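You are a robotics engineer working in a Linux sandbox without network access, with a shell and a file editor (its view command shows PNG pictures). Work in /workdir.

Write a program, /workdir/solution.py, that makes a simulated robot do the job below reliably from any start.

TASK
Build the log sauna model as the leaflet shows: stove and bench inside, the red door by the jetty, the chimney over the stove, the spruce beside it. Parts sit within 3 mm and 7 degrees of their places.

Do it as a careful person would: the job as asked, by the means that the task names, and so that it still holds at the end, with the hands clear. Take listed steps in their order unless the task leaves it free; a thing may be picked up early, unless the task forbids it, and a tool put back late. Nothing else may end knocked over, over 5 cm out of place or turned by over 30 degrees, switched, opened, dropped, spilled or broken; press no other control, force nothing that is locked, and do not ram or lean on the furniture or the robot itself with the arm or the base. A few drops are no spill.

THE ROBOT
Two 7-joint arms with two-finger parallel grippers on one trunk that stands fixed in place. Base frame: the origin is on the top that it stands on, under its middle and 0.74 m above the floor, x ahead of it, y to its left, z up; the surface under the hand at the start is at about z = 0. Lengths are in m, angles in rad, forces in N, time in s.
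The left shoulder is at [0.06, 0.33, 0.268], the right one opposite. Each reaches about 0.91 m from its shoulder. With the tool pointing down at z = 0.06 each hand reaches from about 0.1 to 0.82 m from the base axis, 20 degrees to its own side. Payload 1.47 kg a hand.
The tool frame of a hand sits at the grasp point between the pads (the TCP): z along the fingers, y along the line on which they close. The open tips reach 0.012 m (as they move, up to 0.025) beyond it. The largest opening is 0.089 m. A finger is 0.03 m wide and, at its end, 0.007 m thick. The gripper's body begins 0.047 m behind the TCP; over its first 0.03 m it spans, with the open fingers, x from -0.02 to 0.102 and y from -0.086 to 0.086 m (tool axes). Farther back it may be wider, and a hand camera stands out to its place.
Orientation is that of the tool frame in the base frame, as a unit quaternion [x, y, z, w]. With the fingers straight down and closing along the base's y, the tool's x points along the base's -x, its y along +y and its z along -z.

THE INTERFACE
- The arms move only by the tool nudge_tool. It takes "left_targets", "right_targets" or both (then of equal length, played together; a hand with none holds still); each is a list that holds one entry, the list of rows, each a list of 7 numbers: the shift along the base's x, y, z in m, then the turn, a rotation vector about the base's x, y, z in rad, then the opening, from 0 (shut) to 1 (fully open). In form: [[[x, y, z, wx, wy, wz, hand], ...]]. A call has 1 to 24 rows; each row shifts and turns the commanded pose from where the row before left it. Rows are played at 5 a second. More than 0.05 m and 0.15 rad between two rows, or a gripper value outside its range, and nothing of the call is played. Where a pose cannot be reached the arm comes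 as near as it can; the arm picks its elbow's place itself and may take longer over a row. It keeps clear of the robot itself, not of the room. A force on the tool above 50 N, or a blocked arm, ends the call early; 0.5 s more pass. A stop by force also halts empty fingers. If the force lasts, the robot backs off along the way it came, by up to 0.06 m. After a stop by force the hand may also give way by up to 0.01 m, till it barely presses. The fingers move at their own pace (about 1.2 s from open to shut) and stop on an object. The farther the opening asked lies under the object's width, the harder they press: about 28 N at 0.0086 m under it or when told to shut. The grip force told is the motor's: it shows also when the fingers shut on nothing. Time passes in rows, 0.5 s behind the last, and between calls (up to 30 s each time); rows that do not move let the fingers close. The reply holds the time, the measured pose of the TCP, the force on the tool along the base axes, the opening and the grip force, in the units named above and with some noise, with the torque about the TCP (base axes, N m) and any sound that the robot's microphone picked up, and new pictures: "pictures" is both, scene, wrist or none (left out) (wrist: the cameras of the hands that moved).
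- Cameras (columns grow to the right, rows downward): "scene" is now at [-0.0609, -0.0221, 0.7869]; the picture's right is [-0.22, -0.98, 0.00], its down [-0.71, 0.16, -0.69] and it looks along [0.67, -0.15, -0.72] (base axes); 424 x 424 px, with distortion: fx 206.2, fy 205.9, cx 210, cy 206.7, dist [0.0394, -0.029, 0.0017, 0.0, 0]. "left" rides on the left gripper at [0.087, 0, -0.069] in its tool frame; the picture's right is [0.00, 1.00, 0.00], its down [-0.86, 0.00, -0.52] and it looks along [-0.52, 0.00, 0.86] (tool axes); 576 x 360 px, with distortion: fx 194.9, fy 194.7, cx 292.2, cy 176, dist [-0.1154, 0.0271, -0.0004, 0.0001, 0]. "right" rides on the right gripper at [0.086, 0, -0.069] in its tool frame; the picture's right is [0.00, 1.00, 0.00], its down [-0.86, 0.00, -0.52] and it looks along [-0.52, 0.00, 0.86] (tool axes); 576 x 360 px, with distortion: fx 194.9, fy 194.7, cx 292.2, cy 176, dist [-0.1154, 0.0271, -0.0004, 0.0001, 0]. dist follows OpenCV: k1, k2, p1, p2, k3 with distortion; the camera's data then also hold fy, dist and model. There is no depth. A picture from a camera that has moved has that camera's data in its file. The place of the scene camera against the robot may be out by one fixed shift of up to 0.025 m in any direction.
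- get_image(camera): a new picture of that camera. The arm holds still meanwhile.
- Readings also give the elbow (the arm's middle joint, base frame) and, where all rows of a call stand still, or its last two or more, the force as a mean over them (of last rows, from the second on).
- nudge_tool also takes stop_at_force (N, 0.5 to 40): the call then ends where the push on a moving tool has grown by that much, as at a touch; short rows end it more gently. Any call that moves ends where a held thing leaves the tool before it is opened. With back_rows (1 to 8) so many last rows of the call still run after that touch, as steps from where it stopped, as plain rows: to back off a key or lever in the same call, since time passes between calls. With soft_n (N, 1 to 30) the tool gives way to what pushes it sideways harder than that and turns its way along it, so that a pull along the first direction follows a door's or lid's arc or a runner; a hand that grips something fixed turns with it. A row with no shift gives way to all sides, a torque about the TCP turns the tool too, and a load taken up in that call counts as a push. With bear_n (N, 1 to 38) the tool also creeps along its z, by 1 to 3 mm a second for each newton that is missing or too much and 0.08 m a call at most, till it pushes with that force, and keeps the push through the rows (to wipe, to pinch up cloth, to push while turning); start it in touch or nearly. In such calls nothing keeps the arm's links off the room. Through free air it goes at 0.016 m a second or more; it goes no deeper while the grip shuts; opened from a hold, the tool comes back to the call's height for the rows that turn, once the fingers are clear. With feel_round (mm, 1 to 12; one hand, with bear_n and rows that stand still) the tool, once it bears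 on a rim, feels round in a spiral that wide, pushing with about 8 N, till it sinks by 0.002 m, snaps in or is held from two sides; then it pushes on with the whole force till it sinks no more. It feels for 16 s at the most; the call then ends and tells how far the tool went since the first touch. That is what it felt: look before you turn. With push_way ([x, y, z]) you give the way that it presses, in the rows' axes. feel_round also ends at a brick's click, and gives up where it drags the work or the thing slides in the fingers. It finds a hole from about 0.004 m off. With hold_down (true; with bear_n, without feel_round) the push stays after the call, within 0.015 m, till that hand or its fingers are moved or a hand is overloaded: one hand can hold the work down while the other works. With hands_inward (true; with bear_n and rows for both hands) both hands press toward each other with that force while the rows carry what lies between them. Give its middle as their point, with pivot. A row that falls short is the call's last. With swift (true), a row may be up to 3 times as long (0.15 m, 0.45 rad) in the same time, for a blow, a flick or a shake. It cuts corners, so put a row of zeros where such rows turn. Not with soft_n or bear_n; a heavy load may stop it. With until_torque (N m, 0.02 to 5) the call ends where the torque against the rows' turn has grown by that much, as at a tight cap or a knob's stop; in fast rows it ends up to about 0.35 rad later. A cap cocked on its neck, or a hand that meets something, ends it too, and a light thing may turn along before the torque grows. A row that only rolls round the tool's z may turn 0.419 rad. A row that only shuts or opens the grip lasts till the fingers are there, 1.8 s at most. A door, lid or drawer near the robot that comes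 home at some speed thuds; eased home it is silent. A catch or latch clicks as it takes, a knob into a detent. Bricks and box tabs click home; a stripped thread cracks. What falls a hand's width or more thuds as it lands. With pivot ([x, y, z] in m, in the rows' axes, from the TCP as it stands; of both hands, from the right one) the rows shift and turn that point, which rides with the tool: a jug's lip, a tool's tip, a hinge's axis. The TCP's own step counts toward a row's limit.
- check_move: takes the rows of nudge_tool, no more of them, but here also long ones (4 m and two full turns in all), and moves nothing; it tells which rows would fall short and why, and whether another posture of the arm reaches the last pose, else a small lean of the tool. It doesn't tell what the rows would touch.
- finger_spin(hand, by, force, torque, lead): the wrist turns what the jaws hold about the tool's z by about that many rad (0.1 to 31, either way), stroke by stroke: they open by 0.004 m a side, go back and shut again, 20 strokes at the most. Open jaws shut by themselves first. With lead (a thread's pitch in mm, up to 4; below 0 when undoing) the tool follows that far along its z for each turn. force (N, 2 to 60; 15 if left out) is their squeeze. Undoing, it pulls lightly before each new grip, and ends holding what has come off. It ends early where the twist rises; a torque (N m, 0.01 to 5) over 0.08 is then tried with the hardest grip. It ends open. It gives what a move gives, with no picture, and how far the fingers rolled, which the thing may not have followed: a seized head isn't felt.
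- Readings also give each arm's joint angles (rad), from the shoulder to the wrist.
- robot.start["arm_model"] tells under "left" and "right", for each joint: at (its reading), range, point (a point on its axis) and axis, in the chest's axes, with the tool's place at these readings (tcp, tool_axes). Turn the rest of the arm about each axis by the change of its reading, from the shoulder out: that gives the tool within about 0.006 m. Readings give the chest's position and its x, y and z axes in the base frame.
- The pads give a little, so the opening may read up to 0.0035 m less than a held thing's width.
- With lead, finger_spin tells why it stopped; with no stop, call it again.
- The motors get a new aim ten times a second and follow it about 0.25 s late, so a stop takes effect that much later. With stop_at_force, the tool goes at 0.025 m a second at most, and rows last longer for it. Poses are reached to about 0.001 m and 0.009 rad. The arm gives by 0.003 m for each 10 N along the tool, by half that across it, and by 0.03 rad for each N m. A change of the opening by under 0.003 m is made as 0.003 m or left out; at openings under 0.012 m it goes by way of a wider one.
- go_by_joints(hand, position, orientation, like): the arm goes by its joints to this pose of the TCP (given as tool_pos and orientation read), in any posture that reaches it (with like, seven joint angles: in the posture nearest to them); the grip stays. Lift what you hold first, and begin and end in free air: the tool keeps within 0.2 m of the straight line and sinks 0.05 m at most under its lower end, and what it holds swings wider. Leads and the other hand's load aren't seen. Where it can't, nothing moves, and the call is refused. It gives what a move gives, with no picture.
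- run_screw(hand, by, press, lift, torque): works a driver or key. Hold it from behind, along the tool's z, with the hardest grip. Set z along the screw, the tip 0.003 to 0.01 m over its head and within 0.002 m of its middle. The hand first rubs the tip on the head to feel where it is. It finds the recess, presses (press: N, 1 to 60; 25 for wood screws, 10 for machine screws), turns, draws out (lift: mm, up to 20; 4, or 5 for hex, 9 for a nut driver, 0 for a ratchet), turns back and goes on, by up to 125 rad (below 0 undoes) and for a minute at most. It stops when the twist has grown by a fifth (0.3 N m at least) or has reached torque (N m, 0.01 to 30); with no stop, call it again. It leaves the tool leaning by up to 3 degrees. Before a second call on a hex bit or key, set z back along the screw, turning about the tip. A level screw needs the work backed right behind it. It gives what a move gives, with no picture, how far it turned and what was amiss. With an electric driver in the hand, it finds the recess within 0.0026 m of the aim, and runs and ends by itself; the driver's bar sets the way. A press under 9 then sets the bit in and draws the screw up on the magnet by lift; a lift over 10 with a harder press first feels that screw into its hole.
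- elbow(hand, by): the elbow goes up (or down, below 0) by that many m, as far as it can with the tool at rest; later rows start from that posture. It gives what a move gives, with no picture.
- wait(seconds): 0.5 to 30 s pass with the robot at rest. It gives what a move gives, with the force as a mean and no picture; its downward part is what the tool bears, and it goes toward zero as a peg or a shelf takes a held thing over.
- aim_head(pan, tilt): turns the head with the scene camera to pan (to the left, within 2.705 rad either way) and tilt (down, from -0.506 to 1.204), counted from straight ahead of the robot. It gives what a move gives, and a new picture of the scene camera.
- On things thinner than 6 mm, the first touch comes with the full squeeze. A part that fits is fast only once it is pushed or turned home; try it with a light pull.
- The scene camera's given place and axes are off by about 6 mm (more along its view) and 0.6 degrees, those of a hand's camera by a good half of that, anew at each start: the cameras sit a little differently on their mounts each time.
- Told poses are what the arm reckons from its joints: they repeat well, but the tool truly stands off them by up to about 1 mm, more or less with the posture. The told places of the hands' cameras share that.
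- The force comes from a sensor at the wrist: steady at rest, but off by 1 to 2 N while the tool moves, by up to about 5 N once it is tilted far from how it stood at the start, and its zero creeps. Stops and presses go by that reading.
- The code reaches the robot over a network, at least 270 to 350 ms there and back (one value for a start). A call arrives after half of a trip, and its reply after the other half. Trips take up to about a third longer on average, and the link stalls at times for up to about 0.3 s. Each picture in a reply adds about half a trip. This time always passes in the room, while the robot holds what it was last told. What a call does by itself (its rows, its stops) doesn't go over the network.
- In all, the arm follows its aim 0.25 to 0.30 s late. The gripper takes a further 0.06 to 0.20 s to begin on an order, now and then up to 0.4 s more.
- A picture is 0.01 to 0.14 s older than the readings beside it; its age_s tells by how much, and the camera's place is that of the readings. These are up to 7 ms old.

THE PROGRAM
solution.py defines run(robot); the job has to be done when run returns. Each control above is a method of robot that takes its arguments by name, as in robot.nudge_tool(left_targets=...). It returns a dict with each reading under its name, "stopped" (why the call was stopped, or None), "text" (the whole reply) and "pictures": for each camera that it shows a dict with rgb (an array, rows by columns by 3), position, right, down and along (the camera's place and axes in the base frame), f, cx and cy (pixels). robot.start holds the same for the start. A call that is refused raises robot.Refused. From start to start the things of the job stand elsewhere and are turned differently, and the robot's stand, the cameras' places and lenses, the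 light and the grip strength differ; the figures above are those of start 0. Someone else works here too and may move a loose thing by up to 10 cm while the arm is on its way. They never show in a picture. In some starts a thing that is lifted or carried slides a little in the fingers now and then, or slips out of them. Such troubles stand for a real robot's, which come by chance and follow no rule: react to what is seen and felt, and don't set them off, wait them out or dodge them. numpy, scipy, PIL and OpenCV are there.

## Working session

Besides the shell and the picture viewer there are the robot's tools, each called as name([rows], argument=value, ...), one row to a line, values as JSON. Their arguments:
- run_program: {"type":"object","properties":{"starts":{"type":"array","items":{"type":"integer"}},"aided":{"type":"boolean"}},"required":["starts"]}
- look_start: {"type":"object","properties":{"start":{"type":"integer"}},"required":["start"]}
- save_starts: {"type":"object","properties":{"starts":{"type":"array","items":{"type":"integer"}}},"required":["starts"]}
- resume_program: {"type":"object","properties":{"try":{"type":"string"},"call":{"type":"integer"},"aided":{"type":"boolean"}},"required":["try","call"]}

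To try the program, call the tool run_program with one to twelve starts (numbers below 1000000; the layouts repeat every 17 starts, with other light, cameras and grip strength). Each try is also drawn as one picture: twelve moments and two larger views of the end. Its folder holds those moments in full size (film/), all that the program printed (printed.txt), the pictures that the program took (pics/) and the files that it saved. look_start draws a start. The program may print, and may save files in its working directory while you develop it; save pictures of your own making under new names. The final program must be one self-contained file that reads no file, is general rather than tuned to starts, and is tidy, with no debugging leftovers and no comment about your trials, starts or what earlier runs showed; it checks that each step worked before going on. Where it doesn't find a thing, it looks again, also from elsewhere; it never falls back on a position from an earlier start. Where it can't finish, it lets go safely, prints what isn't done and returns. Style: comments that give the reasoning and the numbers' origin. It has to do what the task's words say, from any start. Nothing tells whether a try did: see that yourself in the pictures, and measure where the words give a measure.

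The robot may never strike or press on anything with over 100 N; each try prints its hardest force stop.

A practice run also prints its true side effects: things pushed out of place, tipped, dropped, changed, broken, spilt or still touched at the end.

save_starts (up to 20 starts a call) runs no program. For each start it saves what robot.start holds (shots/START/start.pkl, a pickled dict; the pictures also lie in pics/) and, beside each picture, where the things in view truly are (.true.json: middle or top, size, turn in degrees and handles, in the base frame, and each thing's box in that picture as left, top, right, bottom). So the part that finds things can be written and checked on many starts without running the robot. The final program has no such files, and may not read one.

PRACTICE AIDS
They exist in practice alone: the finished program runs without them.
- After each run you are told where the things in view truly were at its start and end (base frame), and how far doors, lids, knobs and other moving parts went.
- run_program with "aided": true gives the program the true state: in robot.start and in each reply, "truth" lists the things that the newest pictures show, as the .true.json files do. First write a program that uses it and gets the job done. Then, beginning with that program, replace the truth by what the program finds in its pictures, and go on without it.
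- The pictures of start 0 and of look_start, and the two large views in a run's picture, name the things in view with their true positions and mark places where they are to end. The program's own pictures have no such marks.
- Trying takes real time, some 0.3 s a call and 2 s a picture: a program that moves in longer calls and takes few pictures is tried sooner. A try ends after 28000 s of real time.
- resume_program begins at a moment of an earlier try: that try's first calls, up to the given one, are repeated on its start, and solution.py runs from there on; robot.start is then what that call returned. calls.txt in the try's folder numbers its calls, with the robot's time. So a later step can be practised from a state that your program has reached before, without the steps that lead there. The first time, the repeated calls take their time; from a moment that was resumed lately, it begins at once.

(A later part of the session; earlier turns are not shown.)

```bash
cd /workdir && cat src/80_job.py; cat dev/tail.py; cat dev/hook.py
```

```text
# ---------------------------------------------------------------------------
# Building
# ---------------------------------------------------------------------------

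SEATED = 1.8 * MM       # a part that rides on a rim or on a log's chamfer stops 2 mm high or more
SURE_EDGES = 0.55       # true poses have about 0.9 of their edges borne out in close pictures
MOST_MOVES = 16         # for one step, with all that may go wrong in it


def squared_up(place, grip):
    """A part's pose in the tool once the jaws have shut: they centre it and turn it to lie flat on them."""
    turned = turn_onto(place[:3, :3] @ grip.tool[:3, 1], Y) @ place[:3, :3]
    pinched = apply(place, grip.tool[:3, 3]) * [1, 0, 1]
    return pose(pinched - turned @ grip.tool[:3, 3], turned)


def present_grip(arm):
    return Grips(tool=inverse(arm.load.pose)[None], width=np.array([arm.load.width]))


def see_load(arm, view):
    """Find how the part sits in the fingers by now. Between flat pads it can
    only slide along them and turn about the line of closing."""
    def fitted(slack, reaches):
        thing = Thing(part.kind, part.pose, held=True)
        doubts = np.array([slack * MM, 0.3 * MM, slack * MM, 0.5 * DEG, 1.5 * slack * DEG, 0.5 * DEG])
        return refine({thing: doubts}, [view], reaches=reaches)[thing], thing.pose

    part = arm.load
    agreed, place = fitted(0.3, (2, 2, 1.5, 1.5))
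    agreed_slid, place_slid = fitted(3, (8, 6, 4, 3, 2, 1.5, 1.5))
    print("   load", round(agreed, 2), round(agreed_slid, 2), (twist_between(part.pose, place) * 1000).round(1), (twist_between(part.pose, place_slid) * 1000).round(1), round(arm.opening * 1000, 1))  # DEBUG
    part.pose = place_slid if agreed_slid > agreed + 0.08 else place
    if max(agreed, agreed_slid) < SURE_EDGES * part.kind.clarity:
        part.astray = True
        raise Trouble(f"the {part.kind.name} sits in the fingers in no way that can be made out")


class Builder(Workshop):
    def hover(self, arm, tool):
        """Go to a pose over this one, with the hand and its load 20 mm above all that stands near."""
        room = self.relief().headroom(apply(tool, arm.outline()), 8)
        self.go(arm, shifted(tool, max(HOVER, 0.02 - room) * UP))

    def reach_for(self, arm, part, tool):
        """Hover over a loose part with the tool (in the part's frame), and see that it is still there."""
        arm.open_to(FULL_OPENING)
        self.hover(arm, part.pose @ tool)
        view = arm.look()
        # What has twice been made out from three sides counts for more than one poor picture.
        if not self.confirm(part, [view]) and part.examined < 2:
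            self.examine(part, [view])
            raise Trouble(f"the {part.kind.name} did not show where it had been seen")

    def shut_on(self, arm, grip):
        """Shut the jaws and tell whether they hold what they should. The pads give by up to 3.5 mm."""
        arm.open_to(0)
        return -4 * MM < arm.opening - grip.width < 2 * MM

    def hold(self, arm, part, place, grip):
        """Note that the arm now holds the part, which was in that pose."""
        part.pose, part.held = squared_up(inverse(arm.pose) @ place, grip), True
        part.width, part.astray, arm.load = grip.width, False, part

    def take(self, move):
        arm, part, grip, kind = move.arm, move.part, move.grip, move.part.kind
        part.pose = part.pose @ move.frame
        self.reach_for(arm, part, grip.tool)
        (cost,), (play,) = room_for_hand(kind, grip[None], part.pose, self.relief(part))
        if part.kind is not kind or np.isinf(cost):
            raise Trouble(f"seen closely, the {kind.name} needs another plan")
        arm.open_to(grip.width + 2 * play)
        if arm.approach(part.pose @ grip.tool, (0.03, 0.015)) > 2 * MM or not self.shut_on(arm, grip):
            arm.open_to(grip.width + 2 * play)
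            arm.rise(HOVER)
            self.examine(part)
            raise Trouble(f"the fingers did not get hold of the {kind.name}")
        self.loose.remove(part)
        self.hold(arm, part, part.pose, grip)
        arm.rise(HOVER)
        see_load(arm, arm.look())

    def drag(self, move):
        """Press on a part with the shut fingers, whose pads hold better than the table does, and slide it."""
        arm, part, tool, way = move.arm, move.part, move.drag.tool, move.drag.way
        self.reach_for(arm, part, tool)
        arm.open_to(0)
        start = part.pose @ tool
        short = arm.approach(start, (0.03, 0.012), beyond=4 * MM)
        if abs(short) < 3 * MM:
            tools = np.array([start, *way[1:] @ tool])
            # 2.5 mm deeper than the first touch makes about 5 N.
            tools[:, 2, 3] = arm.pose[2, 3] - 2.5 * MM
            arm.slide(*tools, step=5 * MM, touch=15)
            part.pose = shifted(arm.pose @ inverse(tool), (2.5 * MM - short) * UP)
        arm.rise(HOVER)
        self.examine(part)

    def hand_over(self, giver, handover):
        part, taker, grip = giver.load, handover.arm, handover.grip
        self.go(giver, handover.place @ inverse(part.pose))
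        see_load(giver, giver.look())
        if room_between_hands(present_grip(giver)[0], grip) < 2 * MM:
            raise Trouble(f"the {part.kind.name} has slid too far in the fingers to be handed over")
        offered = Thing(part.kind, giver.pose @ part.pose)
        hand = Thing(Kind("hand", hand_shape(giver.opening)), giver.pose)
        taker.open_to(grip.width + 2 * HANDOVER_PLAY)
        taker.travel(offered.pose @ grip.tool @ pose(-0.1 * Z), Relief(self.things + [offered, hand], floor=-0.02))
        try:
            taker.slide(offered.pose @ grip.tool @ pose(-0.05 * Z), step=0.01, touch=4)
            # The two arms reckon their places a millimetre or two apart, so the taker looks for itself.
            agreed = refine({offered: doubt(2, 2, 0.5, 0.5)}, [taker.look()], [hand])[offered]
            print("   offered", round(agreed, 2), (twist_between(giver.pose @ part.pose, offered.pose) * 1000).round(1))  # DEBUG
            tool = offered.pose @ grip.tool
            if (agreed < SURE_EDGES * part.kind.clarity or taker.approach(tool, (0.03, 0.015), -tool[:3, 2]) > 2 * MM
                    or not self.shut_on(taker, grip)):
                raise Trouble(f"the {taker.side} hand did not get hold of the {part.kind.name}")
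            giver.load = None
            self.hold(taker, part, offered.pose, grip)
        finally:
            leaver, stayer = (giver, taker) if taker.load else (taker, giver)
            if leaver.asked_opening == 0:
                leaver.open_to(leaver.opening + 2 * HANDOVER_PLAY)
            leaver.slide(leaver.pose @ pose(-0.05 * Z), leaver.pose @ pose(-0.11 * Z), step=0.01)
            leaver.park(Relief(self.things + [Thing(Kind("hand", hand_shape(stayer.opening)), stayer.pose), offered],
                               floor=-0.02))

    def see_plinth(self, views):
        """Fit the plinth to close pictures; if it has been moved, look for it."""
        plinth = Thing(PLINTH, self.plinth.pose)
        others = self.fixtures + self.built + self.loose + [arm.load for arm in self.arms if arm.load]
        agreed = refine({plinth: doubt(3, 0.001, 0.01, 1)}, views, others, reaches=(6, 4, 3, 2, 1.5, 1.5))[plinth]
        print("   plinth", round(agreed, 2), (twist_between(self.plinth.pose, plinth.pose) * 1000).round(1))  # DEBUG
        if agreed < SURE_EDGES:
            self.find_plinth()
            raise Trouble("the plinth was not where it had been seen")
        self.move_plinth(plinth.pose)

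    def put(self, arm, place, final):
        """Lower the load into its seat on the plinth (final), or onto a spot from which it will be taken again."""
        part, seat = arm.load, inverse(self.plinth.pose) @ place
        self.hover(arm, place @ inverse(part.pose))
        # Chamfers lead a part in from about 1.4 mm off. If it stops on a rim, the next tries go round the aim.
        for aside in [(0, 0)] + circle(1.3 * MM, 4) * bool(final):
            view = arm.look()
            see_load(arm, view)
            if final:
                self.see_plinth([view])
                place = self.plinth.pose @ seat
            relief, tool = self.relief(), shifted(place @ inverse(part.pose), (*aside, 0))
            (cost,), (play,) = room_for_hand(part.kind, present_grip(arm), place, relief)
            if np.isinf(cost + posture_costs(arm.chain, tool[None], relief)[0]):
                raise Trouble(f"there is no room for the hand as it holds the {part.kind.name} now")
            short = arm.approach(tool, (0.035, 0.02, 0.016), beyond=(1.5 if final else 3) * MM)
            print("   short", round(short * 1000, 1), (twist_between(tool, arm.pose) * 1000).round(1), arm.force)  # DEBUG
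            if short < (SEATED if final else 4 * MM):
                return self.let_go(arm, play)
            arm.rise(HOVER - short if short < 0.03 else 0.015)
        part.astray = not final
        raise Trouble(f"the {part.kind.name} does not go down into its place")

    def let_go(self, arm, play):
        """Leave the load where it is, and see that it has stayed there."""
        part, arm.load = arm.load, None
        part.pose, part.held, part.examined = arm.pose @ part.pose, False, 0
        self.loose.append(part)
        arm.open_to(part.width + 2 * play)
        arm.rise(HOVER)
        arm.open_to(FULL_OPENING)
        view = arm.look()
        before = part.pose  # DEBUG
        part.support = refine({part: doubt(2, 0.5, 1, 3)}, [view], self.things)[part]
        print("   let go", round(part.support, 2), (twist_between(before, part.pose) * 1000).round(1))  # DEBUG
        if part.support < 0.7 * part.kind.clarity:
            self.examine(part, [view])

    def unload(self, arm, goal=None):
        """Go on with a part that a trouble has left in the hand: to the goal if that can be, else to a free spot."""
        part, relief = arm.load, self.relief()
        if arm.empty:
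            arm.load = None
            self.find_near(part.kind, arm.pose[:3, 3] * [1, 1, 0])
            self.take_stock()
            return self.inspect()
        places = resting_poses(part.kind, relief, [arm])
        costs = REGRIP_COST + 3 * (places[:, 2, 2] < 0.9)
        if goal is not None and not part.astray:
            places = np.concatenate([places, goal @ part.kind.symmetries])
            costs = np.r_[costs, np.zeros(len(part.kind.symmetries))]
        totals = costs + access_costs(part.kind, present_grip(arm), places, relief, [arm]).ravel()
        if np.isfinite(totals.min()) and not part.astray:
            return self.put(arm, places[totals.argmin()], costs[totals.argmin()] == 0)
        # With no telling how it hangs, it is lowered till it touches.
        spot = apply(places[0], part.shape.middle)
        self.go(arm, hand_pose([*spot[:2], 0.05 + part.shape.radius], 0))
        arm.approach(hand_pose([*spot[:2], 0.02], 0), ())
        self.let_go(arm, 0.015)

    def seated(self, part, step):
        """Whether the part is in that step's place, well within the task's 3 mm and 7 degrees."""
        kind, seat = STEPS[step]
        middle = pose(kind.shape.middle)
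        distances, angles = gap(part.pose @ kind.symmetries @ middle, self.plinth.pose @ seat @ middle)
        return part.kind is kind and ((distances < 2.5 * MM) & (angles < 4 * DEG)).any()

    def steps_left(self):
        """The steps still to do, after counting as built the loose parts that are seen in their places."""
        steps = [step for step in range(len(STEPS)) if all(part.step != step for part in self.built)]
        for step, part in itertools.product(list(steps), self.loose):
            if step in steps and self.seated(part, step):
                part.step, part.seat = step, inverse(self.plinth.pose) @ part.pose
                self.loose.remove(part)
                self.built.append(part)
                steps.remove(step)
        return steps

    def inspect(self):
        """See that the parts put in last are still in their places; those that are not count as loose."""
        views = []
        for _ in range(2):
            views.append(self.look_at(self.plinth.middle + 0.05 * UP, 0.14, views))
        self.see_plinth(views)
        # Parts further down are locked in by these, or hidden under the roof.
        under_roof = max((part.step for part in self.built if part.kind is ROOF), default=0)
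        for part in [part for part in self.built[-3:] if part.step >= under_roof]:
            agreed = refine({part: doubt(2, 1, 1, 3)}, views, self.things)[part]
            print("   inspect", part.kind.name, round(agreed, 2), (twist_between(self.plinth.pose @ part.seat, part.pose) * 1000).round(1))  # DEBUG
            if agreed < SURE_EDGES * part.kind.clarity or not self.seated(part, part.step):
                self.built.remove(part)
                self.loose.append(part)
                self.examine(part)

    def advance(self, step, troubles):
        """Make the next move toward that step's end, given how many troubles the step has met."""
        kind, seat = STEPS[step]
        for arm in self.arms:
            if arm.load:
                return self.unload(arm, self.plinth.pose @ seat if troubles % 2 and arm.load.kind is kind else None)
        if not self.surveyed:
            self.survey()
        if not self.stock_taken:
            self.take_stock()
        parts = [part for part in self.loose if part.kind is kind]
        if not parts:
            self.stock_taken = False
            raise Trouble(f"no {kind.name} is to be seen")
        # One that has come to lie on the plinth is in the way, and goes first.
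        parts = [part for part in parts if part.middle[2] > LAWN * MM and (
            np.abs(apply(inverse(self.plinth.pose), part.middle)) < PLINTH.shape.high)[:2].all()] or parts
        move = plan(parts, self.plinth.pose @ seat, self.relief, self.arms, whim=0.5 * max(troubles - 1, 0))
        arms = [move.arm] + ([move.handover.arm] if move.handover else [])
        if not all(arm.calibrated for arm in arms):
            return self.calibrate(min(arms, key=lambda arm: arm.calibrated))
        if move.drag:
            return self.drag(move)
        self.take(move)
        if move.handover:
            self.hand_over(move.arm, move.handover)
        self.put(arms[-1], move.place, move.final)

    def build(self):
        """Take the steps in their order, and tell which are left undone."""
        moves, troubles, inspected = [0] * len(STEPS), [0] * len(STEPS), False
        while self.steps_left() or not inspected:
            step = min(self.steps_left(), default=-1)
            if moves[step] == MOST_MOVES:
                break
            moves[step] += 1
            try:
                inspected = False
                if step < 0:
                    self.inspect()
                    inspected = True
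                else:
                    self.advance(step, troubles[step])
            except Trouble as trouble:
                print(f"Trying again, since {trouble}.")
                troubles[step] += 1
                # So much trouble means that things are not where they are thought to be.
                self.surveyed &= troubles[step] % 5 > 0
        return self.steps_left()

    def withdraw(self):
        """Set down whatever is still held, and take the hands clear."""
        for arm in sorted(self.arms, key=lambda arm: arm.load is None):
            for _ in range(3):
                try:
                    if arm.load:
                        self.unload(arm)
                    arm.park(self.relief())
                except Trouble as trouble:
                    print(f"Trying again, since {trouble}.")


def run(robot):
    builder = Builder(robot)
    undone = builder.build()
    builder.withdraw()
    print("Not in place: " + ", ".join(KIT[step].name for step in undone) if undone else "The sauna is built.")


# ---- dev tail ----
import pickle, time, traceback, sys
np.set_printoptions(precision=3, suppress=True, linewidth=170)
def show(t): return f"{t.kind.name} {np.round(t.middle*1000).astype(int).tolist()} yaw {np.arctan2(t.pose[1,0],t.pose[0,0])/DEG:.0f} tilt {np.arccos(np.clip(t.pose[2,2],-1,1))/DEG:.0f} s{t.support:.2f}"
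DEV = SimpleNamespace(calls=0, t0=time.time(), job=None, looks=0, reply=None, out=open('log.txt', 'w', buffering=1))
_print = print
def print(*a):
    _print(f"[{DEV.calls} {time.time()-DEV.t0:.0f}s]", *a, file=DEV.out)
    if not str(a[0]).startswith(' '): _print(*a)
def _wrap(cls, name, before=None, after=None):
    old = getattr(cls, name)
    def new(self, *a, **k):
        if before: before(self, *a, **k)
        r = old(self, *a, **k)
        if after: after(self, r, *a, **k)
        return r
    setattr(cls, name, new)
def _state(j):
    f = lambda t: dict(vars(t), kind=t.kind.name, corners=t.shape.corners if t.kind.name in ('table', 'obstacle') else None)
    return dict(plinth=j.plinth and f(j.plinth), **{n: [f(t) for t in getattr(j, n)] for n in ('fixtures', 'loose', 'built', 'unseen')},
                flags={k: v for k, v in vars(j).items() if isinstance(v, (int, bool))},
                arms=[dict({k: v for k, v in vars(a).items() if k not in ('robot', 'chain', 'camera', 'load')}, load=a.load and f(a.load), correction=a.camera.correction, white=a.camera.white) for a in j.arms])
class _Over(BaseException): pass
_read = Arm.read
def _readw(arm, r):
    _read(arm, r)
    if DEV.job and r is not arm.robot.start:
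        DEV.calls += 1; DEV.reply = r
        print(f"      . {arm.side[0]} {sys._getframe(2).f_code.co_name}/{sys._getframe(3).f_code.co_name} t{r['clock']:.0f}", (arm.told[:3, 3] * 1000).round(1), f"o{arm.opening*1000:.1f}", arm.force, (r['stopped'] or '')[:110].replace('the force on the tool changed by as much as was asked; the commanded pose now lies on the ', 'TOUCH'), [l for l in r['text'].splitlines() if 'sound' in l or 'heard' in l] or '')
        if time.time() - DEV.t0 > LIMIT: raise _Over
Arm.read = _readw
def _looked(arm, view):
    r = DEV.reply; DEV.looks += 1
    pickle.dump(dict(call=DEV.calls, side=arm.side, pic=r['pictures'][arm.side], opening=arm.opening, truth=r.get('truth'), state=_state(DEV.job), by=sys._getframe(2).f_code.co_name), open(f'look{DEV.calls:04d}.pkl', 'wb'))
_wrap(Arm, 'look', after=_looked)
def _checkpoint(j, step, troubles):
    pickle.dump(_state(j), open(f'state{DEV.calls:04d}.pkl', 'wb')); print(' == step', step, KIT[step].name, troubles)
_wrap(Builder, 'advance', before=_checkpoint)
_wrap(Builder, 'survey', after=lambda j, r: [print('    ', show(t), round(t.redness or 0, 2)) for t in j.things])
_wrap(Builder, 'note', after=lambda j, r, part, views: j.surveyed and print('   note', sys._getframe(2).f_code.co_name, show(part)))
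_wrap(Builder, 'examine', before=lambda j, part, *a: print('   examine', show(part)))
_wrap(Builder, 'find_near', before=lambda j, kind, point, *a: print('   find_near', kind.name, (point * 1000).round()))
_wrap(Builder, 'sweep', before=lambda j: print('   sweep; missing', len(j.missing()), [k.name for k in j.missing()][:3]))
_wrap(Builder, 'calibrate', before=lambda j, a: setattr(DEV, 'cal', a.calibrated), after=lambda j, r, a: DEV.cal or print('   calibrated', a.side, twist_between(np.eye(4), a.camera.correction) * 1000, show(j.plinth)))
def _conf(j, part, views): DEV.before = part.pose
_wrap(Builder, 'confirm', before=_conf, after=lambda j, r, part, views: print('   confirm', r, show(part), (twist_between(DEV.before, part.pose) * 1000).round(1), round(part.redness or 0, 2)))
_sl = lambda T: round(np.arccos(np.clip(-T[2, 2], -1, 1)) / DEG)
_wrap(Builder, 'take', before=lambda j, m: print('   take', m.arm.side, show(m.part), f'cost {m.cost:.1f} final {m.final} handover {bool(m.handover)} slant', [_sl(m.part.pose @ m.frame @ m.grip.tool), _sl(m.place @ (m.handover or m).grip.tool)], 'grip', (m.grip.tool[:3, 3] * 1000).round(), 'w', round(m.grip.width * 1000)))
_wrap(Builder, 'drag', before=lambda j, m: print('   drag', m.arm.side, show(m.part), _sl(m.part.pose @ m.drag.tool), 'to', show(Thing(m.part.kind, m.drag.way[-1]))))
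_wrap(Builder, 'unload', before=lambda j, a, *r: print('   unload', a.side, a.load.kind.name, a.empty, a.load.astray))
def _restore(j, d):
    kinds = {k.name: k for k in globals().values() if isinstance(k, Kind)}
    def f(x):
        k = kinds.get(x['kind']) or Kind(x['kind'], Shape([Solid(x['corners'] / MM, 'white')]), [], [-Z])
        t = Thing(k, x['pose']); vars(t).update({a: b for a, b in x.items() if a not in ('kind', 'corners')}); return t
    j.plinth = d['plinth'] and f(d['plinth']); vars(j).update(d['flags'])
    for n in ('fixtures', 'loose', 'built', 'unseen'): setattr(j, n, [f(x) for x in d[n]])
    for a, x in zip(j.arms, d['arms']):
        vars(a).update({k: v for k, v in x.items() if k not in ('load', 'correction', 'white')})
        a.load = x['load'] and f(x['load']); a.camera.correction, a.camera.white = x['correction'], x['white']
LIMIT, _run, _Builder = 3000, run, Builder
def run(robot):
    import os, resource
    start = robot.start
    def made(robot):
        if start['clock'] > 0:
            d, n = open('/workdir/dev/resume.txt').read().split(); DEV.calls = int(n)
            robot.start = pickle.load(open(f'/workdir/runs/{d}/start.pkl', 'rb'))
        pickle.dump(robot.start, open('start.pkl', 'wb')); j = _Builder(robot)
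        if start['clock'] > 0: _restore(j, pickle.load(open(f'/workdir/runs/{d}/state{int(n):04d}.pkl', 'rb')))
        DEV.job = j
        return j
    globals()['Builder'] = made
    try:
        if os.path.exists('/workdir/dev/hook.py'): exec(open('/workdir/dev/hook.py').read(), globals())
        _run(robot)
    except (Exception, _Over):
        print(traceback.format_exc()[-700:])
    pickle.dump(_state(DEV.job), open('final.pkl', 'wb'))
    print('end: built', len(DEV.job.built), f'{time.time()-DEV.t0:.0f}s cpu {time.process_time():.0f}s rss {resource.getrusage(0).ru_maxrss // 1000}')
STEPS[:] = [(SHORT_LOG, pose(np.array([62, -5, 29.8]) * MM, turn(z=np.pi / 2))), STEPS[1], (GABLE, pose(np.array([-104, 18, 20]) * MM, turn(z=np.pi / 2)))]
_plan = plan
def plan(parts, *a, **k):
    DEV.chosen = getattr(DEV, 'chosen', {})
    old = DEV.chosen.get(parts[0].kind)
    return _plan([min(parts, key=lambda t: abs(t.pose[2, 2]) - 0.5 * (t is old))], *a, **k)
_wrap(_Builder, 'take', before=lambda j, m: DEV.chosen.update({m.part.kind: m.part}))
LIMIT = 1300
```

```bash
cd /workdir && cat src/40_camera.py src/45_fit.py src/50_search.py
```

```text
# ---------------------------------------------------------------------------
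# Pictures
# ---------------------------------------------------------------------------

# Colours as measured on the parts against the table's white: ln(red / green), ln(green / blue) and the
# mean ln of the three, then their spreads. Shade changes the last one most.
COLOURS = {
    "wood": ((0.27, 0.4, -0.8), (0.08, 0.11, 0.55)), "pale": ((0.14, 0.23, -0.2), (0.05, 0.07, 0.35)),
    "brick": ((0.56, 0.2, -1.2), (0.15, 0.12, 0.4)), "red": ((0.5, 0.0, -1.0), (0.15, 0.1, 0.4)),
    "grass": ((-0.18, 0.4, -0.7), (0.07, 0.12, 0.4)), "fir": ((-0.28, 0.25, -1.15), (0.1, 0.1, 0.35)),
    "water": ((-0.31, -0.17, -0.3), (0.1, 0.07, 0.3)), "slate": ((0.0, -0.04, -1.25), (0.05, 0.05, 0.23)),
    "iron": ((0.0, -0.01, -1.35), (0.06, 0.06, 0.28)), "stone": ((0.02, 0.01, -0.28), (0.04, 0.04, 0.16)),
    "bark": ((0.3, 0.3, -1.2), (0.2, 0.2, 0.5)), "glass": ((0.1, 0.15, -0.7), (0.2, 0.3, 0.6)),
    "white": ((0.01, 0.02, -0.05), (0.04, 0.05, 0.2)),
}


class Camera:
    """A hand camera's lens, and how it truly sits on its mount (found by calibration)."""

    def __init__(self, picture):
        self.height, self.width = picture["rgb"].shape[:2]
        self.focal = np.array([picture["f"], picture["fy"]])
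        self.centre = np.array([picture["cx"], picture["cy"]])
        self.distortion = np.array(picture["dist"], float)
        self.correction = np.eye(4)
        self.white = None

    def balance(self, view):
        """Take the white from a wide picture of the table, which is the brightest large thing in it."""
        pixels = view.rgb[view.open_pixels]
        least = pixels.min(1)
        self.white = np.median(pixels[least > np.percentile(least, 75)], 0)

    def project(self, points):
        """Pixels of points in the camera's frame; what lies beside or behind it lands off the picture."""
        k1, k2, p1, p2, _ = self.distortion.tolist()
        (fx, fy), (cx, cy) = self.focal.tolist(), self.centre.tolist()
        depth = np.maximum(points[..., 2], 1e-4)
        x, y = (points[..., 0] / depth).clip(-2.5, 2.5), (points[..., 1] / depth).clip(-2.5, 2.5)
        r2 = x * x + y * y
        scale = 1 + r2 * (k1 + k2 * r2) + 2 * p1 * y + 2 * p2 * x
        return np.stack([(x * scale + p2 * r2) * fx + cx, (y * scale + p1 * r2) * fy + cy], -1)

    def rays(self):
        """The line of sight of every pixel."""
        pixels = np.stack(np.meshgrid(np.arange(self.width), np.arange(self.height)), -1).astype(float)
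        matrix = np.c_[np.diag([*self.focal, 0])[:, :2], [*self.centre, 1]]
        flat = cv2.undistortPointsIter(pixels.reshape(-1, 1, 2), matrix, self.distortion, None, None, (3, 40, 1e-4))
        return unit(np.dstack([flat.reshape(pixels.shape), np.ones(pixels.shape[:2])]))

    def past_the_hand(self, opening_mm, correction):
        """The pixels that look past the hand itself, less a rim of 3 pixels."""
        eye = inverse(CAMERA_MOUNT @ np.frombuffer(correction).reshape(4, 4))
        hand = np.zeros((self.height, self.width), np.uint8)
        for solid in hand_shape(opening_mm * MM).solids:
            points = apply(eye, solid.corners)
            if solid.colour in ("pad", "finger"):
                cv2.fillConvexPoly(hand, cv2.convexHull(np.rint(self.project(points)).astype(np.int32)), 1)
        # The front edge of the gripper's body cuts off the foot of the picture.
        hand[int(self.project(apply(eye, [0.026, 0, -0.046]))[1]):] = 1
        return cv2.erode(1 - hand, np.ones((7, 7)), borderValue=0) > 0


class View:
    """One picture of a hand camera."""

    def __init__(self, camera, picture, opening):
        self.camera, self.opening = camera, opening
        self.rgb = picture["rgb"].astype(np.float32)
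        axes = np.transpose([picture["right"], picture["down"], picture["along"]])
        self.told = pose(picture["position"], Rotation.from_matrix(axes).as_matrix())
        # The camera's told place agrees with the pictures better than the tool's told place does.
        self.tool = self.told @ inverse(CAMERA_MOUNT)

    @property
    def pose(self):
        return self.told @ self.camera.correction

    def project(self, points):
        back = inverse(self.pose).astype(points.dtype)
        return self.camera.project(apply(back, points.reshape(-1, 3)).reshape(points.shape))

    def read(self, image, pixels, layer=0):
        """An image's values at the nearest pixels; beyond the picture, those of its border."""
        column = (pixels[..., 0] + 0.5).clip(0, self.camera.width - 1).astype(int)
        row = (pixels[..., 1] + 0.5).clip(0, self.camera.height - 1).astype(int)
        return image.ravel()[(layer * self.camera.height + row) * self.camera.width + column]

    @functools.lru_cache(maxsize=60)
    def likeness(self, colour):
        """How like that colour each pixel is: near 1 within one spread, a half at two.
        Of the colours that are not listed it is only known that they are not white."""
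        if colour not in COLOURS:
            return 1 - self.likeness("white")
        red, green, blue = cv2.split(np.log(cv2.GaussianBlur(self.rgb, (0, 0), 0.6) / self.camera.white + 0.03))
        measures = red - green, green - blue, (red + green + blue) / 3
        off = sum(((measure - usual) / spread) ** 2 for measure, usual, spread in zip(measures, *COLOURS[colour]))
        return 1 / (1 + (off / 4) ** 2)

    def edge_nearness(self):
        """For eight directions: 255 on the picture's edges that run that way, fading over 4 pixels."""
        smooth = cv2.GaussianBlur(np.log(self.rgb + 12), (0, 0), 0.9)
        slopes = np.stack([cv2.Sobel(smooth, -1, 1, 0), cv2.Sobel(smooth, -1, 0, 1)], -1)
        slope = np.take_along_axis(slopes, length(slopes).argmax(2)[..., None, None], 2)[:, :, 0]
        on_edge = cv2.Canny(*cv2.split((100 * slope).astype(np.int16)), 15, 30, L2gradient=True) > 0
        maps = []
        for angle in np.arange(8) * np.pi / 8:
            along = np.abs(unit(slope) @ [np.cos(angle), np.sin(angle)]) < np.sin(20 * DEG)
            away = cv2.distanceTransform(1 - (on_edge & along).astype(np.uint8), cv2.DIST_L2, 3)
            maps.append(255 * np.maximum(1 - away / 4, 0))
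        return np.array(maps, np.uint8)

    @property
    def open_pixels(self):
        return self.camera.past_the_hand(round(self.opening / MM), self.camera.correction.round(4).tobytes())


# ---------------------------------------------------------------------------
# Exact poses from edges
# ---------------------------------------------------------------------------

class Thing:
    """Something on the table, or in a hand: its pose is then in that hand's tool frame."""

    def __init__(self, kind, place, held=False):
        self.kind, self.pose, self.held = kind, place, held
        self.support = 0.0      # how well the pictures speak for this pose
        self.examined = 0       # how often close pictures from three sides have been taken of it
        self.redness = 0.0      # of a log's middle

    @property
    def shape(self):
        return self.kind.shape

    @property
    def middle(self):
        return apply(self.pose, self.shape.middle)

    def frame(self, view):
        """From the frame that the pose is given in to the camera's."""
        return inverse(view.pose) @ view.tool if self.held else inverse(view.pose)

    def seen_from(self, view):
        return self.frame(view) @ self.pose


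def unhidden(view, points, things):
    """Which of the points (camera frame) are in the picture and behind neither the hand nor these things."""
    seen = view.read(view.open_pixels, view.camera.project(points))
    for thing in things:
        if seen.any():
            back = inverse(thing.seen_from(view))
            seen[seen] = ~thing.shape.hides(apply(back, points[seen]), back[:3, 3])
    return seen


def facing(edges, eye):
    """Which edge points show from the eye (or from a stack of eyes), if nothing stands in front of them."""
    front1, front2 = (eye @ normal.T > (edges.point * normal).sum(1) for normal in (edges.n1, edges.n2))
    return edges.sharp & (front1 | front2) | edges.convex & (front1 != front2)


def visible_edges(view, thing, others):
    """Numbers of the thing's edge points that should show in the picture."""
    edges, place = thing.shape.edges, thing.seen_from(view)
    chosen = np.flatnonzero(facing(edges, inverse(place)[:3, 3]))
    points = apply(place, edges.point[chosen] + 0.15 * MM * edges.outward[chosen])
    return chosen[unhidden(view, points, [thing] + [other for other in others if other is not thing])]


def nearest_edges(view, pixels, normals, reach):
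    """How far along each normal the picture has an edge (the strongest near one), and a weight for it."""
    steps = np.arange(-reach - 1, reach + 1.01, 0.25)
    profile = 0
    for aside in (-1, 0, 1):
        where = pixels[:, None] + steps[:, None] * normals[:, None] + aside * (normals[:, None, ::-1] * [1, -1])
        profile = profile + cv2.remap(view.rgb, where.astype(np.float32), None, cv2.INTER_CUBIC) / 3
    slope, steps = length(profile[:, 6:] - profile[:, :-6]), steps[4:-4]
    before, here, after = slope[:, :-2], slope[:, 1:-1], slope[:, 2:]
    merit = here * ((here >= after) & (here > before)) * np.exp(-(steps / reach) ** 2)
    best = np.arange(len(merit)), merit.argmax(1)
    between = 0.125 * (before - after)[best] / np.minimum((before - 2 * here + after)[best], -1e-6)
    # Grain and noise make slopes of up to about 6 grey levels.
    weight = np.clip((here[best] - 6) / 25, 0, 1) * (merit[best] > 0)
    return steps[best[1]] + np.clip(between, -0.25, 0.25), weight


def refine(doubts, views, others=(), camera=None, reaches=(4, 3, 2, 1.5, 1.5)):
    """Move things till their edges lie on those of the pictures (Gauss-Newton, from wide to narrow).

    doubts maps each thing to how far its present pose may be out (a twist's six standard deviations;
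    None holds it fast). With camera, that camera's place on its mount is fitted too.
    Returns, for each thing, the share of its visible edges that the pictures bear out."""
    things = list(doubts)
    start = [thing.pose for thing in things]
    # The mount is stated to be off by a few mm and tenths of a degree.
    spread = [np.full(6, 1e-7) if d is None else d for d in doubts.values()] + [[5 * MM] * 3 + [0.01] * 3]
    stiffness = 1 / np.concatenate(spread) ** 2
    others = things + [other for other in others if other not in doubts]
    for count, reach in enumerate(reaches):
        if count in (0, len(reaches) - 2):
            pairs = [(k, view, visible_edges(view, thing, others)) for k, thing in enumerate(things) for view in views]
        away = [twist_between(before, thing.pose) for before, thing in zip(start, things)]
        away.append(twist_between(np.eye(4), camera.correction) if camera else np.zeros(6))
        normal, right = np.diag(stiffness), -stiffness * np.concatenate(away)
        agreed, shown = np.zeros(len(things)), np.zeros(len(things))
        for k, view, chosen in pairs:
            if len(chosen) < 5:
                continue
            thing, project = things[k], view.camera.project
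            place = thing.seen_from(view)
            points = apply(place, thing.shape.edges.point[chosen])
            pixels = project(points)
            gradient = (project(points[:, None] + 1e-5 * np.eye(3)) - pixels[:, None]) / 1e-5
            tangents = np.einsum("ni,nij->nj", thing.shape.edges.along[chosen] @ place[:3, :3].T, gradient)
            normals = unit(tangents[:, ::-1] * [1, -1])
            offset, weight = nearest_edges(view, pixels, normals, reach)
            agreed[k] += (np.minimum(3 * weight, 1) * (np.abs(offset) < 1)).sum()
            shown[k] += len(chosen)
            # Points nearer than 2 pixels to each other tell no more than one would.
            weight *= np.minimum(length(tangents) * thing.shape.spacing / 2, 1) / (1 + (3 * offset / reach) ** 2)
            pull = np.einsum("nij,nj->ni", gradient, normals)
            turned = thing.frame(view)[:3, :3]
            jacobian = np.c_[pull @ turned, np.cross(points - place[:3, 3], pull) @ turned,
                             -pull, np.cross(pull, points)]
            jacobian[:, 6:] *= view.camera is camera
            unknowns = np.r_[6 * k:6 * k + 6, -6:0]
            normal[np.ix_(unknowns, unknowns)] += jacobian.T @ (jacobian * weight[:, None])
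            right[unknowns] += jacobian.T @ (offset * weight)
        *steps, mount_step = np.linalg.solve(normal, right).reshape(-1, 6)
        for thing, step in zip(things, steps):
            thing.pose = twisted(thing.pose, step)
        if camera:
            camera.correction = camera.correction @ twisted(np.eye(4), mount_step)
    return dict(zip(things, agreed / np.maximum(shown, 1)))


def edge_match(thing, places, views):
    """How near the pictures' edges would lie to the thing's own in each of these poses (up to 1)."""
    edges = thing.shape.edges
    some = np.linspace(0, len(edges.point) - 1, 150 if edges.sharp.mean() > 0.5 else 300).astype(int)
    edges = SimpleNamespace(**{name: column[some] for name, column in vars(edges).items()})
    total, count = 0, 1e-9
    for view in views:
        seen = thing.frame(view) @ places
        pixels, onward = (view.camera.project(apply(seen, edges.point + step * edges.along).astype(np.float32))
                          for step in (0, MM))
        shown = facing(edges, inverse(seen)[:, :3, 3]) & view.read(view.open_pixels, pixels)
        layer = np.rint(np.arctan2(*(onward - pixels).T[::-1]).T * 8 / np.pi).astype(int) % 8
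        total, count = total + (view.read(view.edge_nearness, pixels, layer) * shown).sum(1) / 255, count + shown.sum(1)
    return total / count


def doubt(across, up, lean, yaw):
    """Standard deviations of a pose, in mm and degrees."""
    return np.array([across * MM, across * MM, up * MM, lean * DEG, lean * DEG, yaw * DEG])


# ---------------------------------------------------------------------------
# Finding things: by colour first, then by edges
# ---------------------------------------------------------------------------

def painted(view, thing):
    """The number of the thing's solid that shows at each pixel (-1: none)."""
    place = thing.seen_from(view)
    numbers, depths = np.full(view.rgb.shape[:2], -1), np.full(view.rgb.shape[:2], np.inf)
    for number, solid in enumerate(thing.shape.solids):
        corners = apply(place, solid.corners)
        # The lens bends long edges, so the window is taken round points along them.
        pixels = view.camera.project(np.linspace(corners[:, None], corners[None], 5).reshape(-1, 3))
        (u0, v0), (u1, v1) = np.maximum([pixels.min(0) - 2, pixels.max(0) + 3], 0).astype(int)
        window = np.s_[v0:v1, u0:u1]
        planes = solid.planes @ inverse(place)
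< truncated lines 278-291 >
...olour)[where]
    return numbers >= 0, likeness


def grown(mask, pixels):
    return cv2.dilate(mask.astype(np.uint8), None, iterations=pixels) > 0


def ends_first(distances):
    """Weights by the distance from a thing's middle: ends and corners tell most of its place and length."""
    return 0.15 + (distances / distances.max(initial=1e-9)) ** 8


@functools.cache
def probes(kind, side):
    """For a thing on that side: points of it by colour, its main colour, and points round it."""
    def sample(points, count):
        odds = ends_first(length(points - shape.middle))
        return random.choice(points, count, p=odds / odds.sum())

    if kind is LEAFLET:
        return leaflet_marks(), "print", leaflet_marks()["white"]
    shape, down, lying = kind.shape, kind.downs[side], kind.resting(kind.downs[side], 0, 0, 0, 0)
    random, steps = np.random.default_rng(0), np.linspace(-1, 1, 90) * (1.1 * shape.radius + 10 * MM)
    level = apply(inverse(lying), [(x, y, apply(lying, shape.middle)[2]) for x in steps for y in steps])
    enter, leave = shape.crossings(level, np.tile(down, (len(level), 1)))
    hit = (enter < leave).any(1)
    # Points inside a part show its colour from every side. The flat things are probed on top.
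    solid = (leave - enter).argmax(1) if kind.is_part else np.where(enter < leave, enter, np.inf).argmin(1)
    enter, leave, colours = enter[hit, solid[hit]], leave[hit, solid[hit]], shape.colours[solid[hit]]
    points = level[hit] + np.outer(enter + (leave - enter) * random.uniform(0.2, 0.9, len(enter)) * kind.is_part, down)
    names, counts = np.unique(colours, return_counts=True)
    # Small patches get more than their share: they tell the thing's front from its back.
    shares, count = np.sqrt(counts) / np.sqrt(counts).sum(), 30 + round(shape.radius / (2 * MM))
    own = {name: sample(points[colours == name], round(count * share))
           for name, share in zip(names, shares) if share > 0.15}
    if kind is STOVE:
        # Its top is as grey as the trays' felt: the four bright stones tell more of it.
        own["stone"] = np.repeat([solid.corners.mean(0) for solid in shape.solids[1:]], 8, axis=0)
    away = cv2.distanceTransform(1 - hit.reshape(90, 90).astype(np.uint8), cv2.DIST_L2, 3).ravel() * np.diff(steps)[0]
    ring = sample(level[np.abs(away - 6 * MM - 0.04 * shape.radius) < 2 * MM + 0.02 * shape.radius], count)
    beside = length(ring[:, None] - level[hit]).argmin(1)
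    return own, names[counts.argmax()], ring + np.outer((enter + leave)[beside] / 2, down)


def grid_pitch(kind):
    return 3 * MM + kind.shape.radius / 40


def around(point, reach):
    return (point[0] - reach, point[0] + reach), (point[1] - reach, point[1] + reach)


LEAST_SUPPORT, GOOD_SUPPORT = 0.1, 0.55


class Search:
    """Looks for things in some pictures. Pixels that known things account for are left out."""

    def __init__(self, views, known=()):
        self.views, self.known, self.relief = views, [], Relief([])
        self.free = {view: view.open_pixels.copy() for view in views}
        for thing in known:
            self.add(thing)

    def add(self, thing):
        self.known.append(thing)
        self.relief.add(thing)
        for view in self.views if thing.kind not in TRAYS else ():
            if thing.kind.name == "table":
                outline = painted(view, thing) < 0
            else:
                outline, likeness = coloured(view, thing)
                self.free[view] &= ~grown(likeness > 0.2, 1) | (thing.kind is LEAFLET)
            # Shadows, the floor beyond the table and some of the leaflet's print are as dark as the stove.
            self.free[view] &= ~(grown(outline, 5) & (view.likeness("slate") + view.likeness("iron") > 0.2))

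    def share(self, points, colour):
        """How like the colour each set of points looks. Near pictures count most, and
        what no picture shows counts as a third."""
        points = points.astype(np.float32)
        some = points[:, ::max(1, points.shape[1] // 2)]
        nearness = np.array([view.read(view.open_pixels, view.project(some)).any(1)
                             / length(some[:, 0] - view.pose[:3, 3]) ** 3 for view in self.views])
        nearness /= nearness.max(0) + 1e-9
        total, weight = np.full(len(points), 0.03), np.full(len(points), 0.1)
        for view, near in zip(self.views, nearness):
            chosen = np.flatnonzero(near > 0.25)
            pixels = view.project(points[chosen])
            free = view.read(self.free[view], pixels)
            total[chosen] += near[chosen] * np.where(free, view.read(view.likeness(colour), pixels), 0.1).mean(1)
            weight[chosen] += near[chosen] * np.where(free, 1, 0.3).mean(1)
        return total / weight

    def colour_match(self, kind, side, places, thinned=1):
        own, main, around = probes(kind, side)
        match = sum(len(points) * self.share(apply(places, points[::thinned]), colour)
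                    for colour, points in own.items()) / sum(map(len, own.values()))
        return match - 0.7 * self.share(apply(places, around[::thinned]), main)

    def grid(self, kind, side, area):
        """Of the poses on that side all over the area, those that fit the colours best at a first glance."""
        shape, down, pitch = kind.shape, kind.downs[side], grid_pitch(kind)
        x, y = (grid.ravel() for grid in np.meshgrid(*(np.arange(low, high, pitch) for low, high in area)))
        ground = self.relief.under(np.c_[x, y]) * kind.is_part
        if kind.is_part:
            own, main, _ = probes(kind, side)
            # The stove's middle is hidden by its stones, so a compact part is tried at a few points.
            points = own[main][:6] if shape.radius < 0.025 else shape.middle[None]
            shares = self.share(apply(kind.resting(down, x, y, 0, ground), points), main)
            likely = np.argsort(-shares)[:np.clip((shares > 0.6 * shares.max()).sum(), 100, 2000)]
            x, y, ground = x[likely], y[likely], ground[likely]
        alike = np.isclose(kind.symmetries[:, :3, :3] @ down @ down, 1).sum()
        yaws = np.arange(0, 2 * np.pi / alike, 1.5 * pitch / shape.radius)
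        places = kind.resting(down, x[:, None], y[:, None], yaws, ground[:, None]).reshape(-1, 4, 4)
        matches = [self.colour_match(kind, side, some, 4) for some in np.array_split(places, len(places) // 20000 + 1)]
        return places[np.argsort(-np.concatenate(matches))[:3000]]

    def guesses(self, kind, side, area, count):
        """So many different poses on that side that fit the pictures well, each bettered by random steps."""
        def match(places):
            # In a small area there is time to weigh the edges as well.
            colours = self.colour_match(kind, side, places)
            return colours if np.ptp(area[0]) > 0.06 else colours / 2 + edge_match(
                Thing(kind, places[0]), places, self.nearest_views(Thing(kind, places[0]), 4))

        places = self.grid(kind, side, area)
        middle, random = pose(kind.shape.middle), np.random.default_rng(0)
        places = places[np.argsort(-match(places))] @ middle
        spread = grid_pitch(kind) * np.array([0.5, 0.5, 0, 0, 0, 1 / kind.shape.radius])
        for _ in range(count):
            best = places[0]
            for scale in (2.5, 1.5, 0.8, 0.4):
                tries = twisted(best, np.r_[[np.zeros(6)], random.normal(size=(100, 6)) * spread * scale])
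                matches = match(tries @ inverse(middle))
                best = tries[matches.argmax()]
            yield matches.max(), best @ inverse(middle)
            others = inverse(places[0]) @ places
            aside = length(others[:, :3, 3] / np.minimum(kind.shape.high - kind.shape.low, 0.1)) > 0.7
            turned = np.abs(np.diagonal(others, axis1=1, axis2=2)).min(1) < np.cos(20 * DEG)
            places = places[aside | turned]
            if not len(places):
                break

    def variants(self, kind, place):
        """Poses that colours hardly tell from this one: end for end, and leaning on what lies under it."""
        places, middle = [place], pose(kind.shape.middle)
        if kind.is_part and len(kind.symmetries) != 4:
            places.append(twisted(place @ middle, [0, 0, 0, 0, 0, np.pi]) @ inverse(middle))
        if kind.is_part and np.ptp(self.relief.under(apply(place, kind.shape.corners))) > 3 * MM:
            for flat, pivot in itertools.product(list(places), (X, -X, Y, -Y)):
                leaning = self.relief.let_down(kind.shape, flat, 0.1 * kind.shape.radius * pivot)
                if min(gap(leaning, other)[1] for other in places) > 2 * DEG:
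                    places.append(leaning)
        return places

    def nearest_views(self, thing, count=5):
        points = apply(thing.pose, thing.shape.edges.point[::20])
        worth = np.array([(view.read(view.open_pixels, view.project(points)) / length(points - view.pose[:3, 3]) ** 2).sum()
                          for view in self.views])
        return [self.views[k] for k in np.argsort(-worth)[:count] if worth[k] > 0.15 * worth.max()]

    def colour_support(self, thing):
        """How well its colours fill the thing's outline, less a part of how much they spill over it."""
        sums = np.zeros((2, 2))
        for view in self.nearest_views(thing):
            (outline, likeness), free = coloured(view, thing), self.free[view]
            zones = ((outline & view.open_pixels, np.where(free, likeness, 0.3)),
                     (free & grown(outline, 3) & ~grown(outline, 1), view.likeness(probes(thing.kind, 0)[1])))
            for k, (zone, values) in enumerate(zones):
                weights = ends_first(length(np.argwhere(zone)[:, ::-1] - view.project(thing.middle)))
                sums[k] += weights @ values[zone], weights.sum()
        inside, outside = sums[:, 0] / (sums[:, 1] + 1e-9)
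        return inside - 0.6 * outside

    def afloat(self, part):
        """How far a part is above what it should rest on (below 0: sunk into it), with 1.5 mm of doubt sideways."""
        points = apply(part.pose, part.shape.skin(4 * MM))
        grounds = np.array([self.relief.under(points + (*aside, 0)) for aside in circle(1.5 * MM * np.sqrt(2), 4)])
        least, most = (np.percentile(points[:, 2] - ground, 1) for ground in (grounds.max(0), grounds.min(0)))
        return np.clip(0, least, most)

    def support(self, thing):
        """Fit the thing to the edges, and tell how well edges and colours then speak for it (up to 1)."""
        doubts = {thing: doubt(5, 1, 0.3, 5) if thing.kind.is_part else doubt(8, 0.001, 0.001, 3)}
        reaches = (9, 7, 5, 4, 3, 2, 1.5, 1.5)[0 if thing.shape.radius > 0.1 else 2:]
        edges = refine(doubts, self.nearest_views(thing), self.known, reaches=reaches)[thing]
        if thing.kind.is_part:
            edges /= 1 + (self.afloat(thing) / (4 * MM)) ** 4
        return edges * self.colour_support(thing) if edges > 0.15 else 0.0

    def candidates(self, kind, area, tries):
        """Things fitted to the edges from the best guesses on each side, with their support."""
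        guesses = [guess for side in range(len(kind.downs)) for guess in self.guesses(kind, side, area, tries)]
        least = max(match for match, _ in guesses) - 0.35
        things = [Thing(kind, variant) for match, place in guesses if match >= least
                  for variant in self.variants(kind, place)]
        return {thing: self.support(thing) for thing in things}

    def bettered(self, thing, support):
        """The best of a doubtful fit and of fits begun near it, on all sides, with its support."""
        supports, random = {thing: support}, np.random.default_rng(0)
        if support < GOOD_SUPPORT and thing.shape.radius < 0.1:
            supports |= self.candidates(thing.kind, around(thing.middle, 10 * MM), 3 if len(thing.kind.downs) < 4 else 1)
        middle, size = pose(thing.shape.middle), thing.shape.high - thing.shape.low
        for _ in range(int(support < GOOD_SUPPORT) + int(support < 0.7)):
            best = max(supports, key=supports.get)
            shifts = random.normal(size=(4, 3)) * (MM + np.minimum(size / 15, 8 * MM)) @ best.pose[:3, :3].T * [1, 1, 0]
            turns = np.outer(random.normal(size=4), UP) * 6 * MM / thing.shape.radius
            places = twisted(best.pose @ middle, np.c_[shifts, turns]) @ inverse(middle)
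            if thing.kind.is_part:
                places[::2] = [self.relief.let_down(thing.shape, place, 0) for place in places[::2]]
            supports |= {other: self.support(other) for other in (Thing(thing.kind, place) for place in places)}
        return max(supports.items(), key=lambda item: item[1])

    def find(self, wanted, area, least=LEAST_SUPPORT):
        """Things of the kinds that are listed, within the area ((x from, to), (y from, to)). The best
        supported one is taken first, since a part of a log or a gable looks much like another part."""
        found, wanted = [], list(wanted)
        for _ in range(len(wanted)):
            # Each round sees more clearly, with more of the pictures accounted for.
            supports = {}
            for kind in dict.fromkeys(wanted):
                supports |= self.candidates(kind, area, wanted.count(kind) + 3)
            ranked = sorted(supports.items(), key=lambda item: -item[1])
            good = [item for item in ranked if item[1] > GOOD_SUPPORT]
            if not good:
                good = [max((self.bettered(*item) for item in ranked[:2]), key=lambda item: item[1])]
            if good[0][1] < least:
                break
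            for thing, support in good:
                if thing.kind in wanted and all(other.shape.depths(apply(inverse(other.pose), thing.middle)).min() > 5 * MM
                                                for other in found):
                    thing, thing.support = self.bettered(thing, support) if support > GOOD_SUPPORT else (thing, support)
                    found.append(thing)
                    wanted.remove(thing.kind)
                    self.add(thing)
            if not wanted:
                break
        return found

    def find_table(self, middle):
        """The table's top: the hull of the large white patches at its level."""
        x, y = np.meshgrid(np.arange(-0.35, 0.5, 0.004) + middle[0], np.arange(-0.9, 0.9, 0.004) + middle[1])
        points = np.dstack([x, y, 0 * x]).reshape(-1, 3)
        white = (self.share(points[:, None], "white") > 0.5).reshape(x.shape).astype(np.uint8)
        _, patches, stats, _ = cv2.connectedComponentsWithStats(cv2.morphologyEx(white, cv2.MORPH_OPEN, np.ones((4, 4))))
        top = points[((patches > 0) & (stats[patches, cv2.CC_STAT_AREA] > 400)).ravel(), :2] / MM
        outline = cv2.approxPolyDP(cv2.convexHull(top.astype(np.float32)), 4, True)[:, 0]
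        table = Thing(Kind("table", Shape([prism(outline, -1, 0, "white", axis=2)])), np.eye(4))
        self.add(table)
        return table
```

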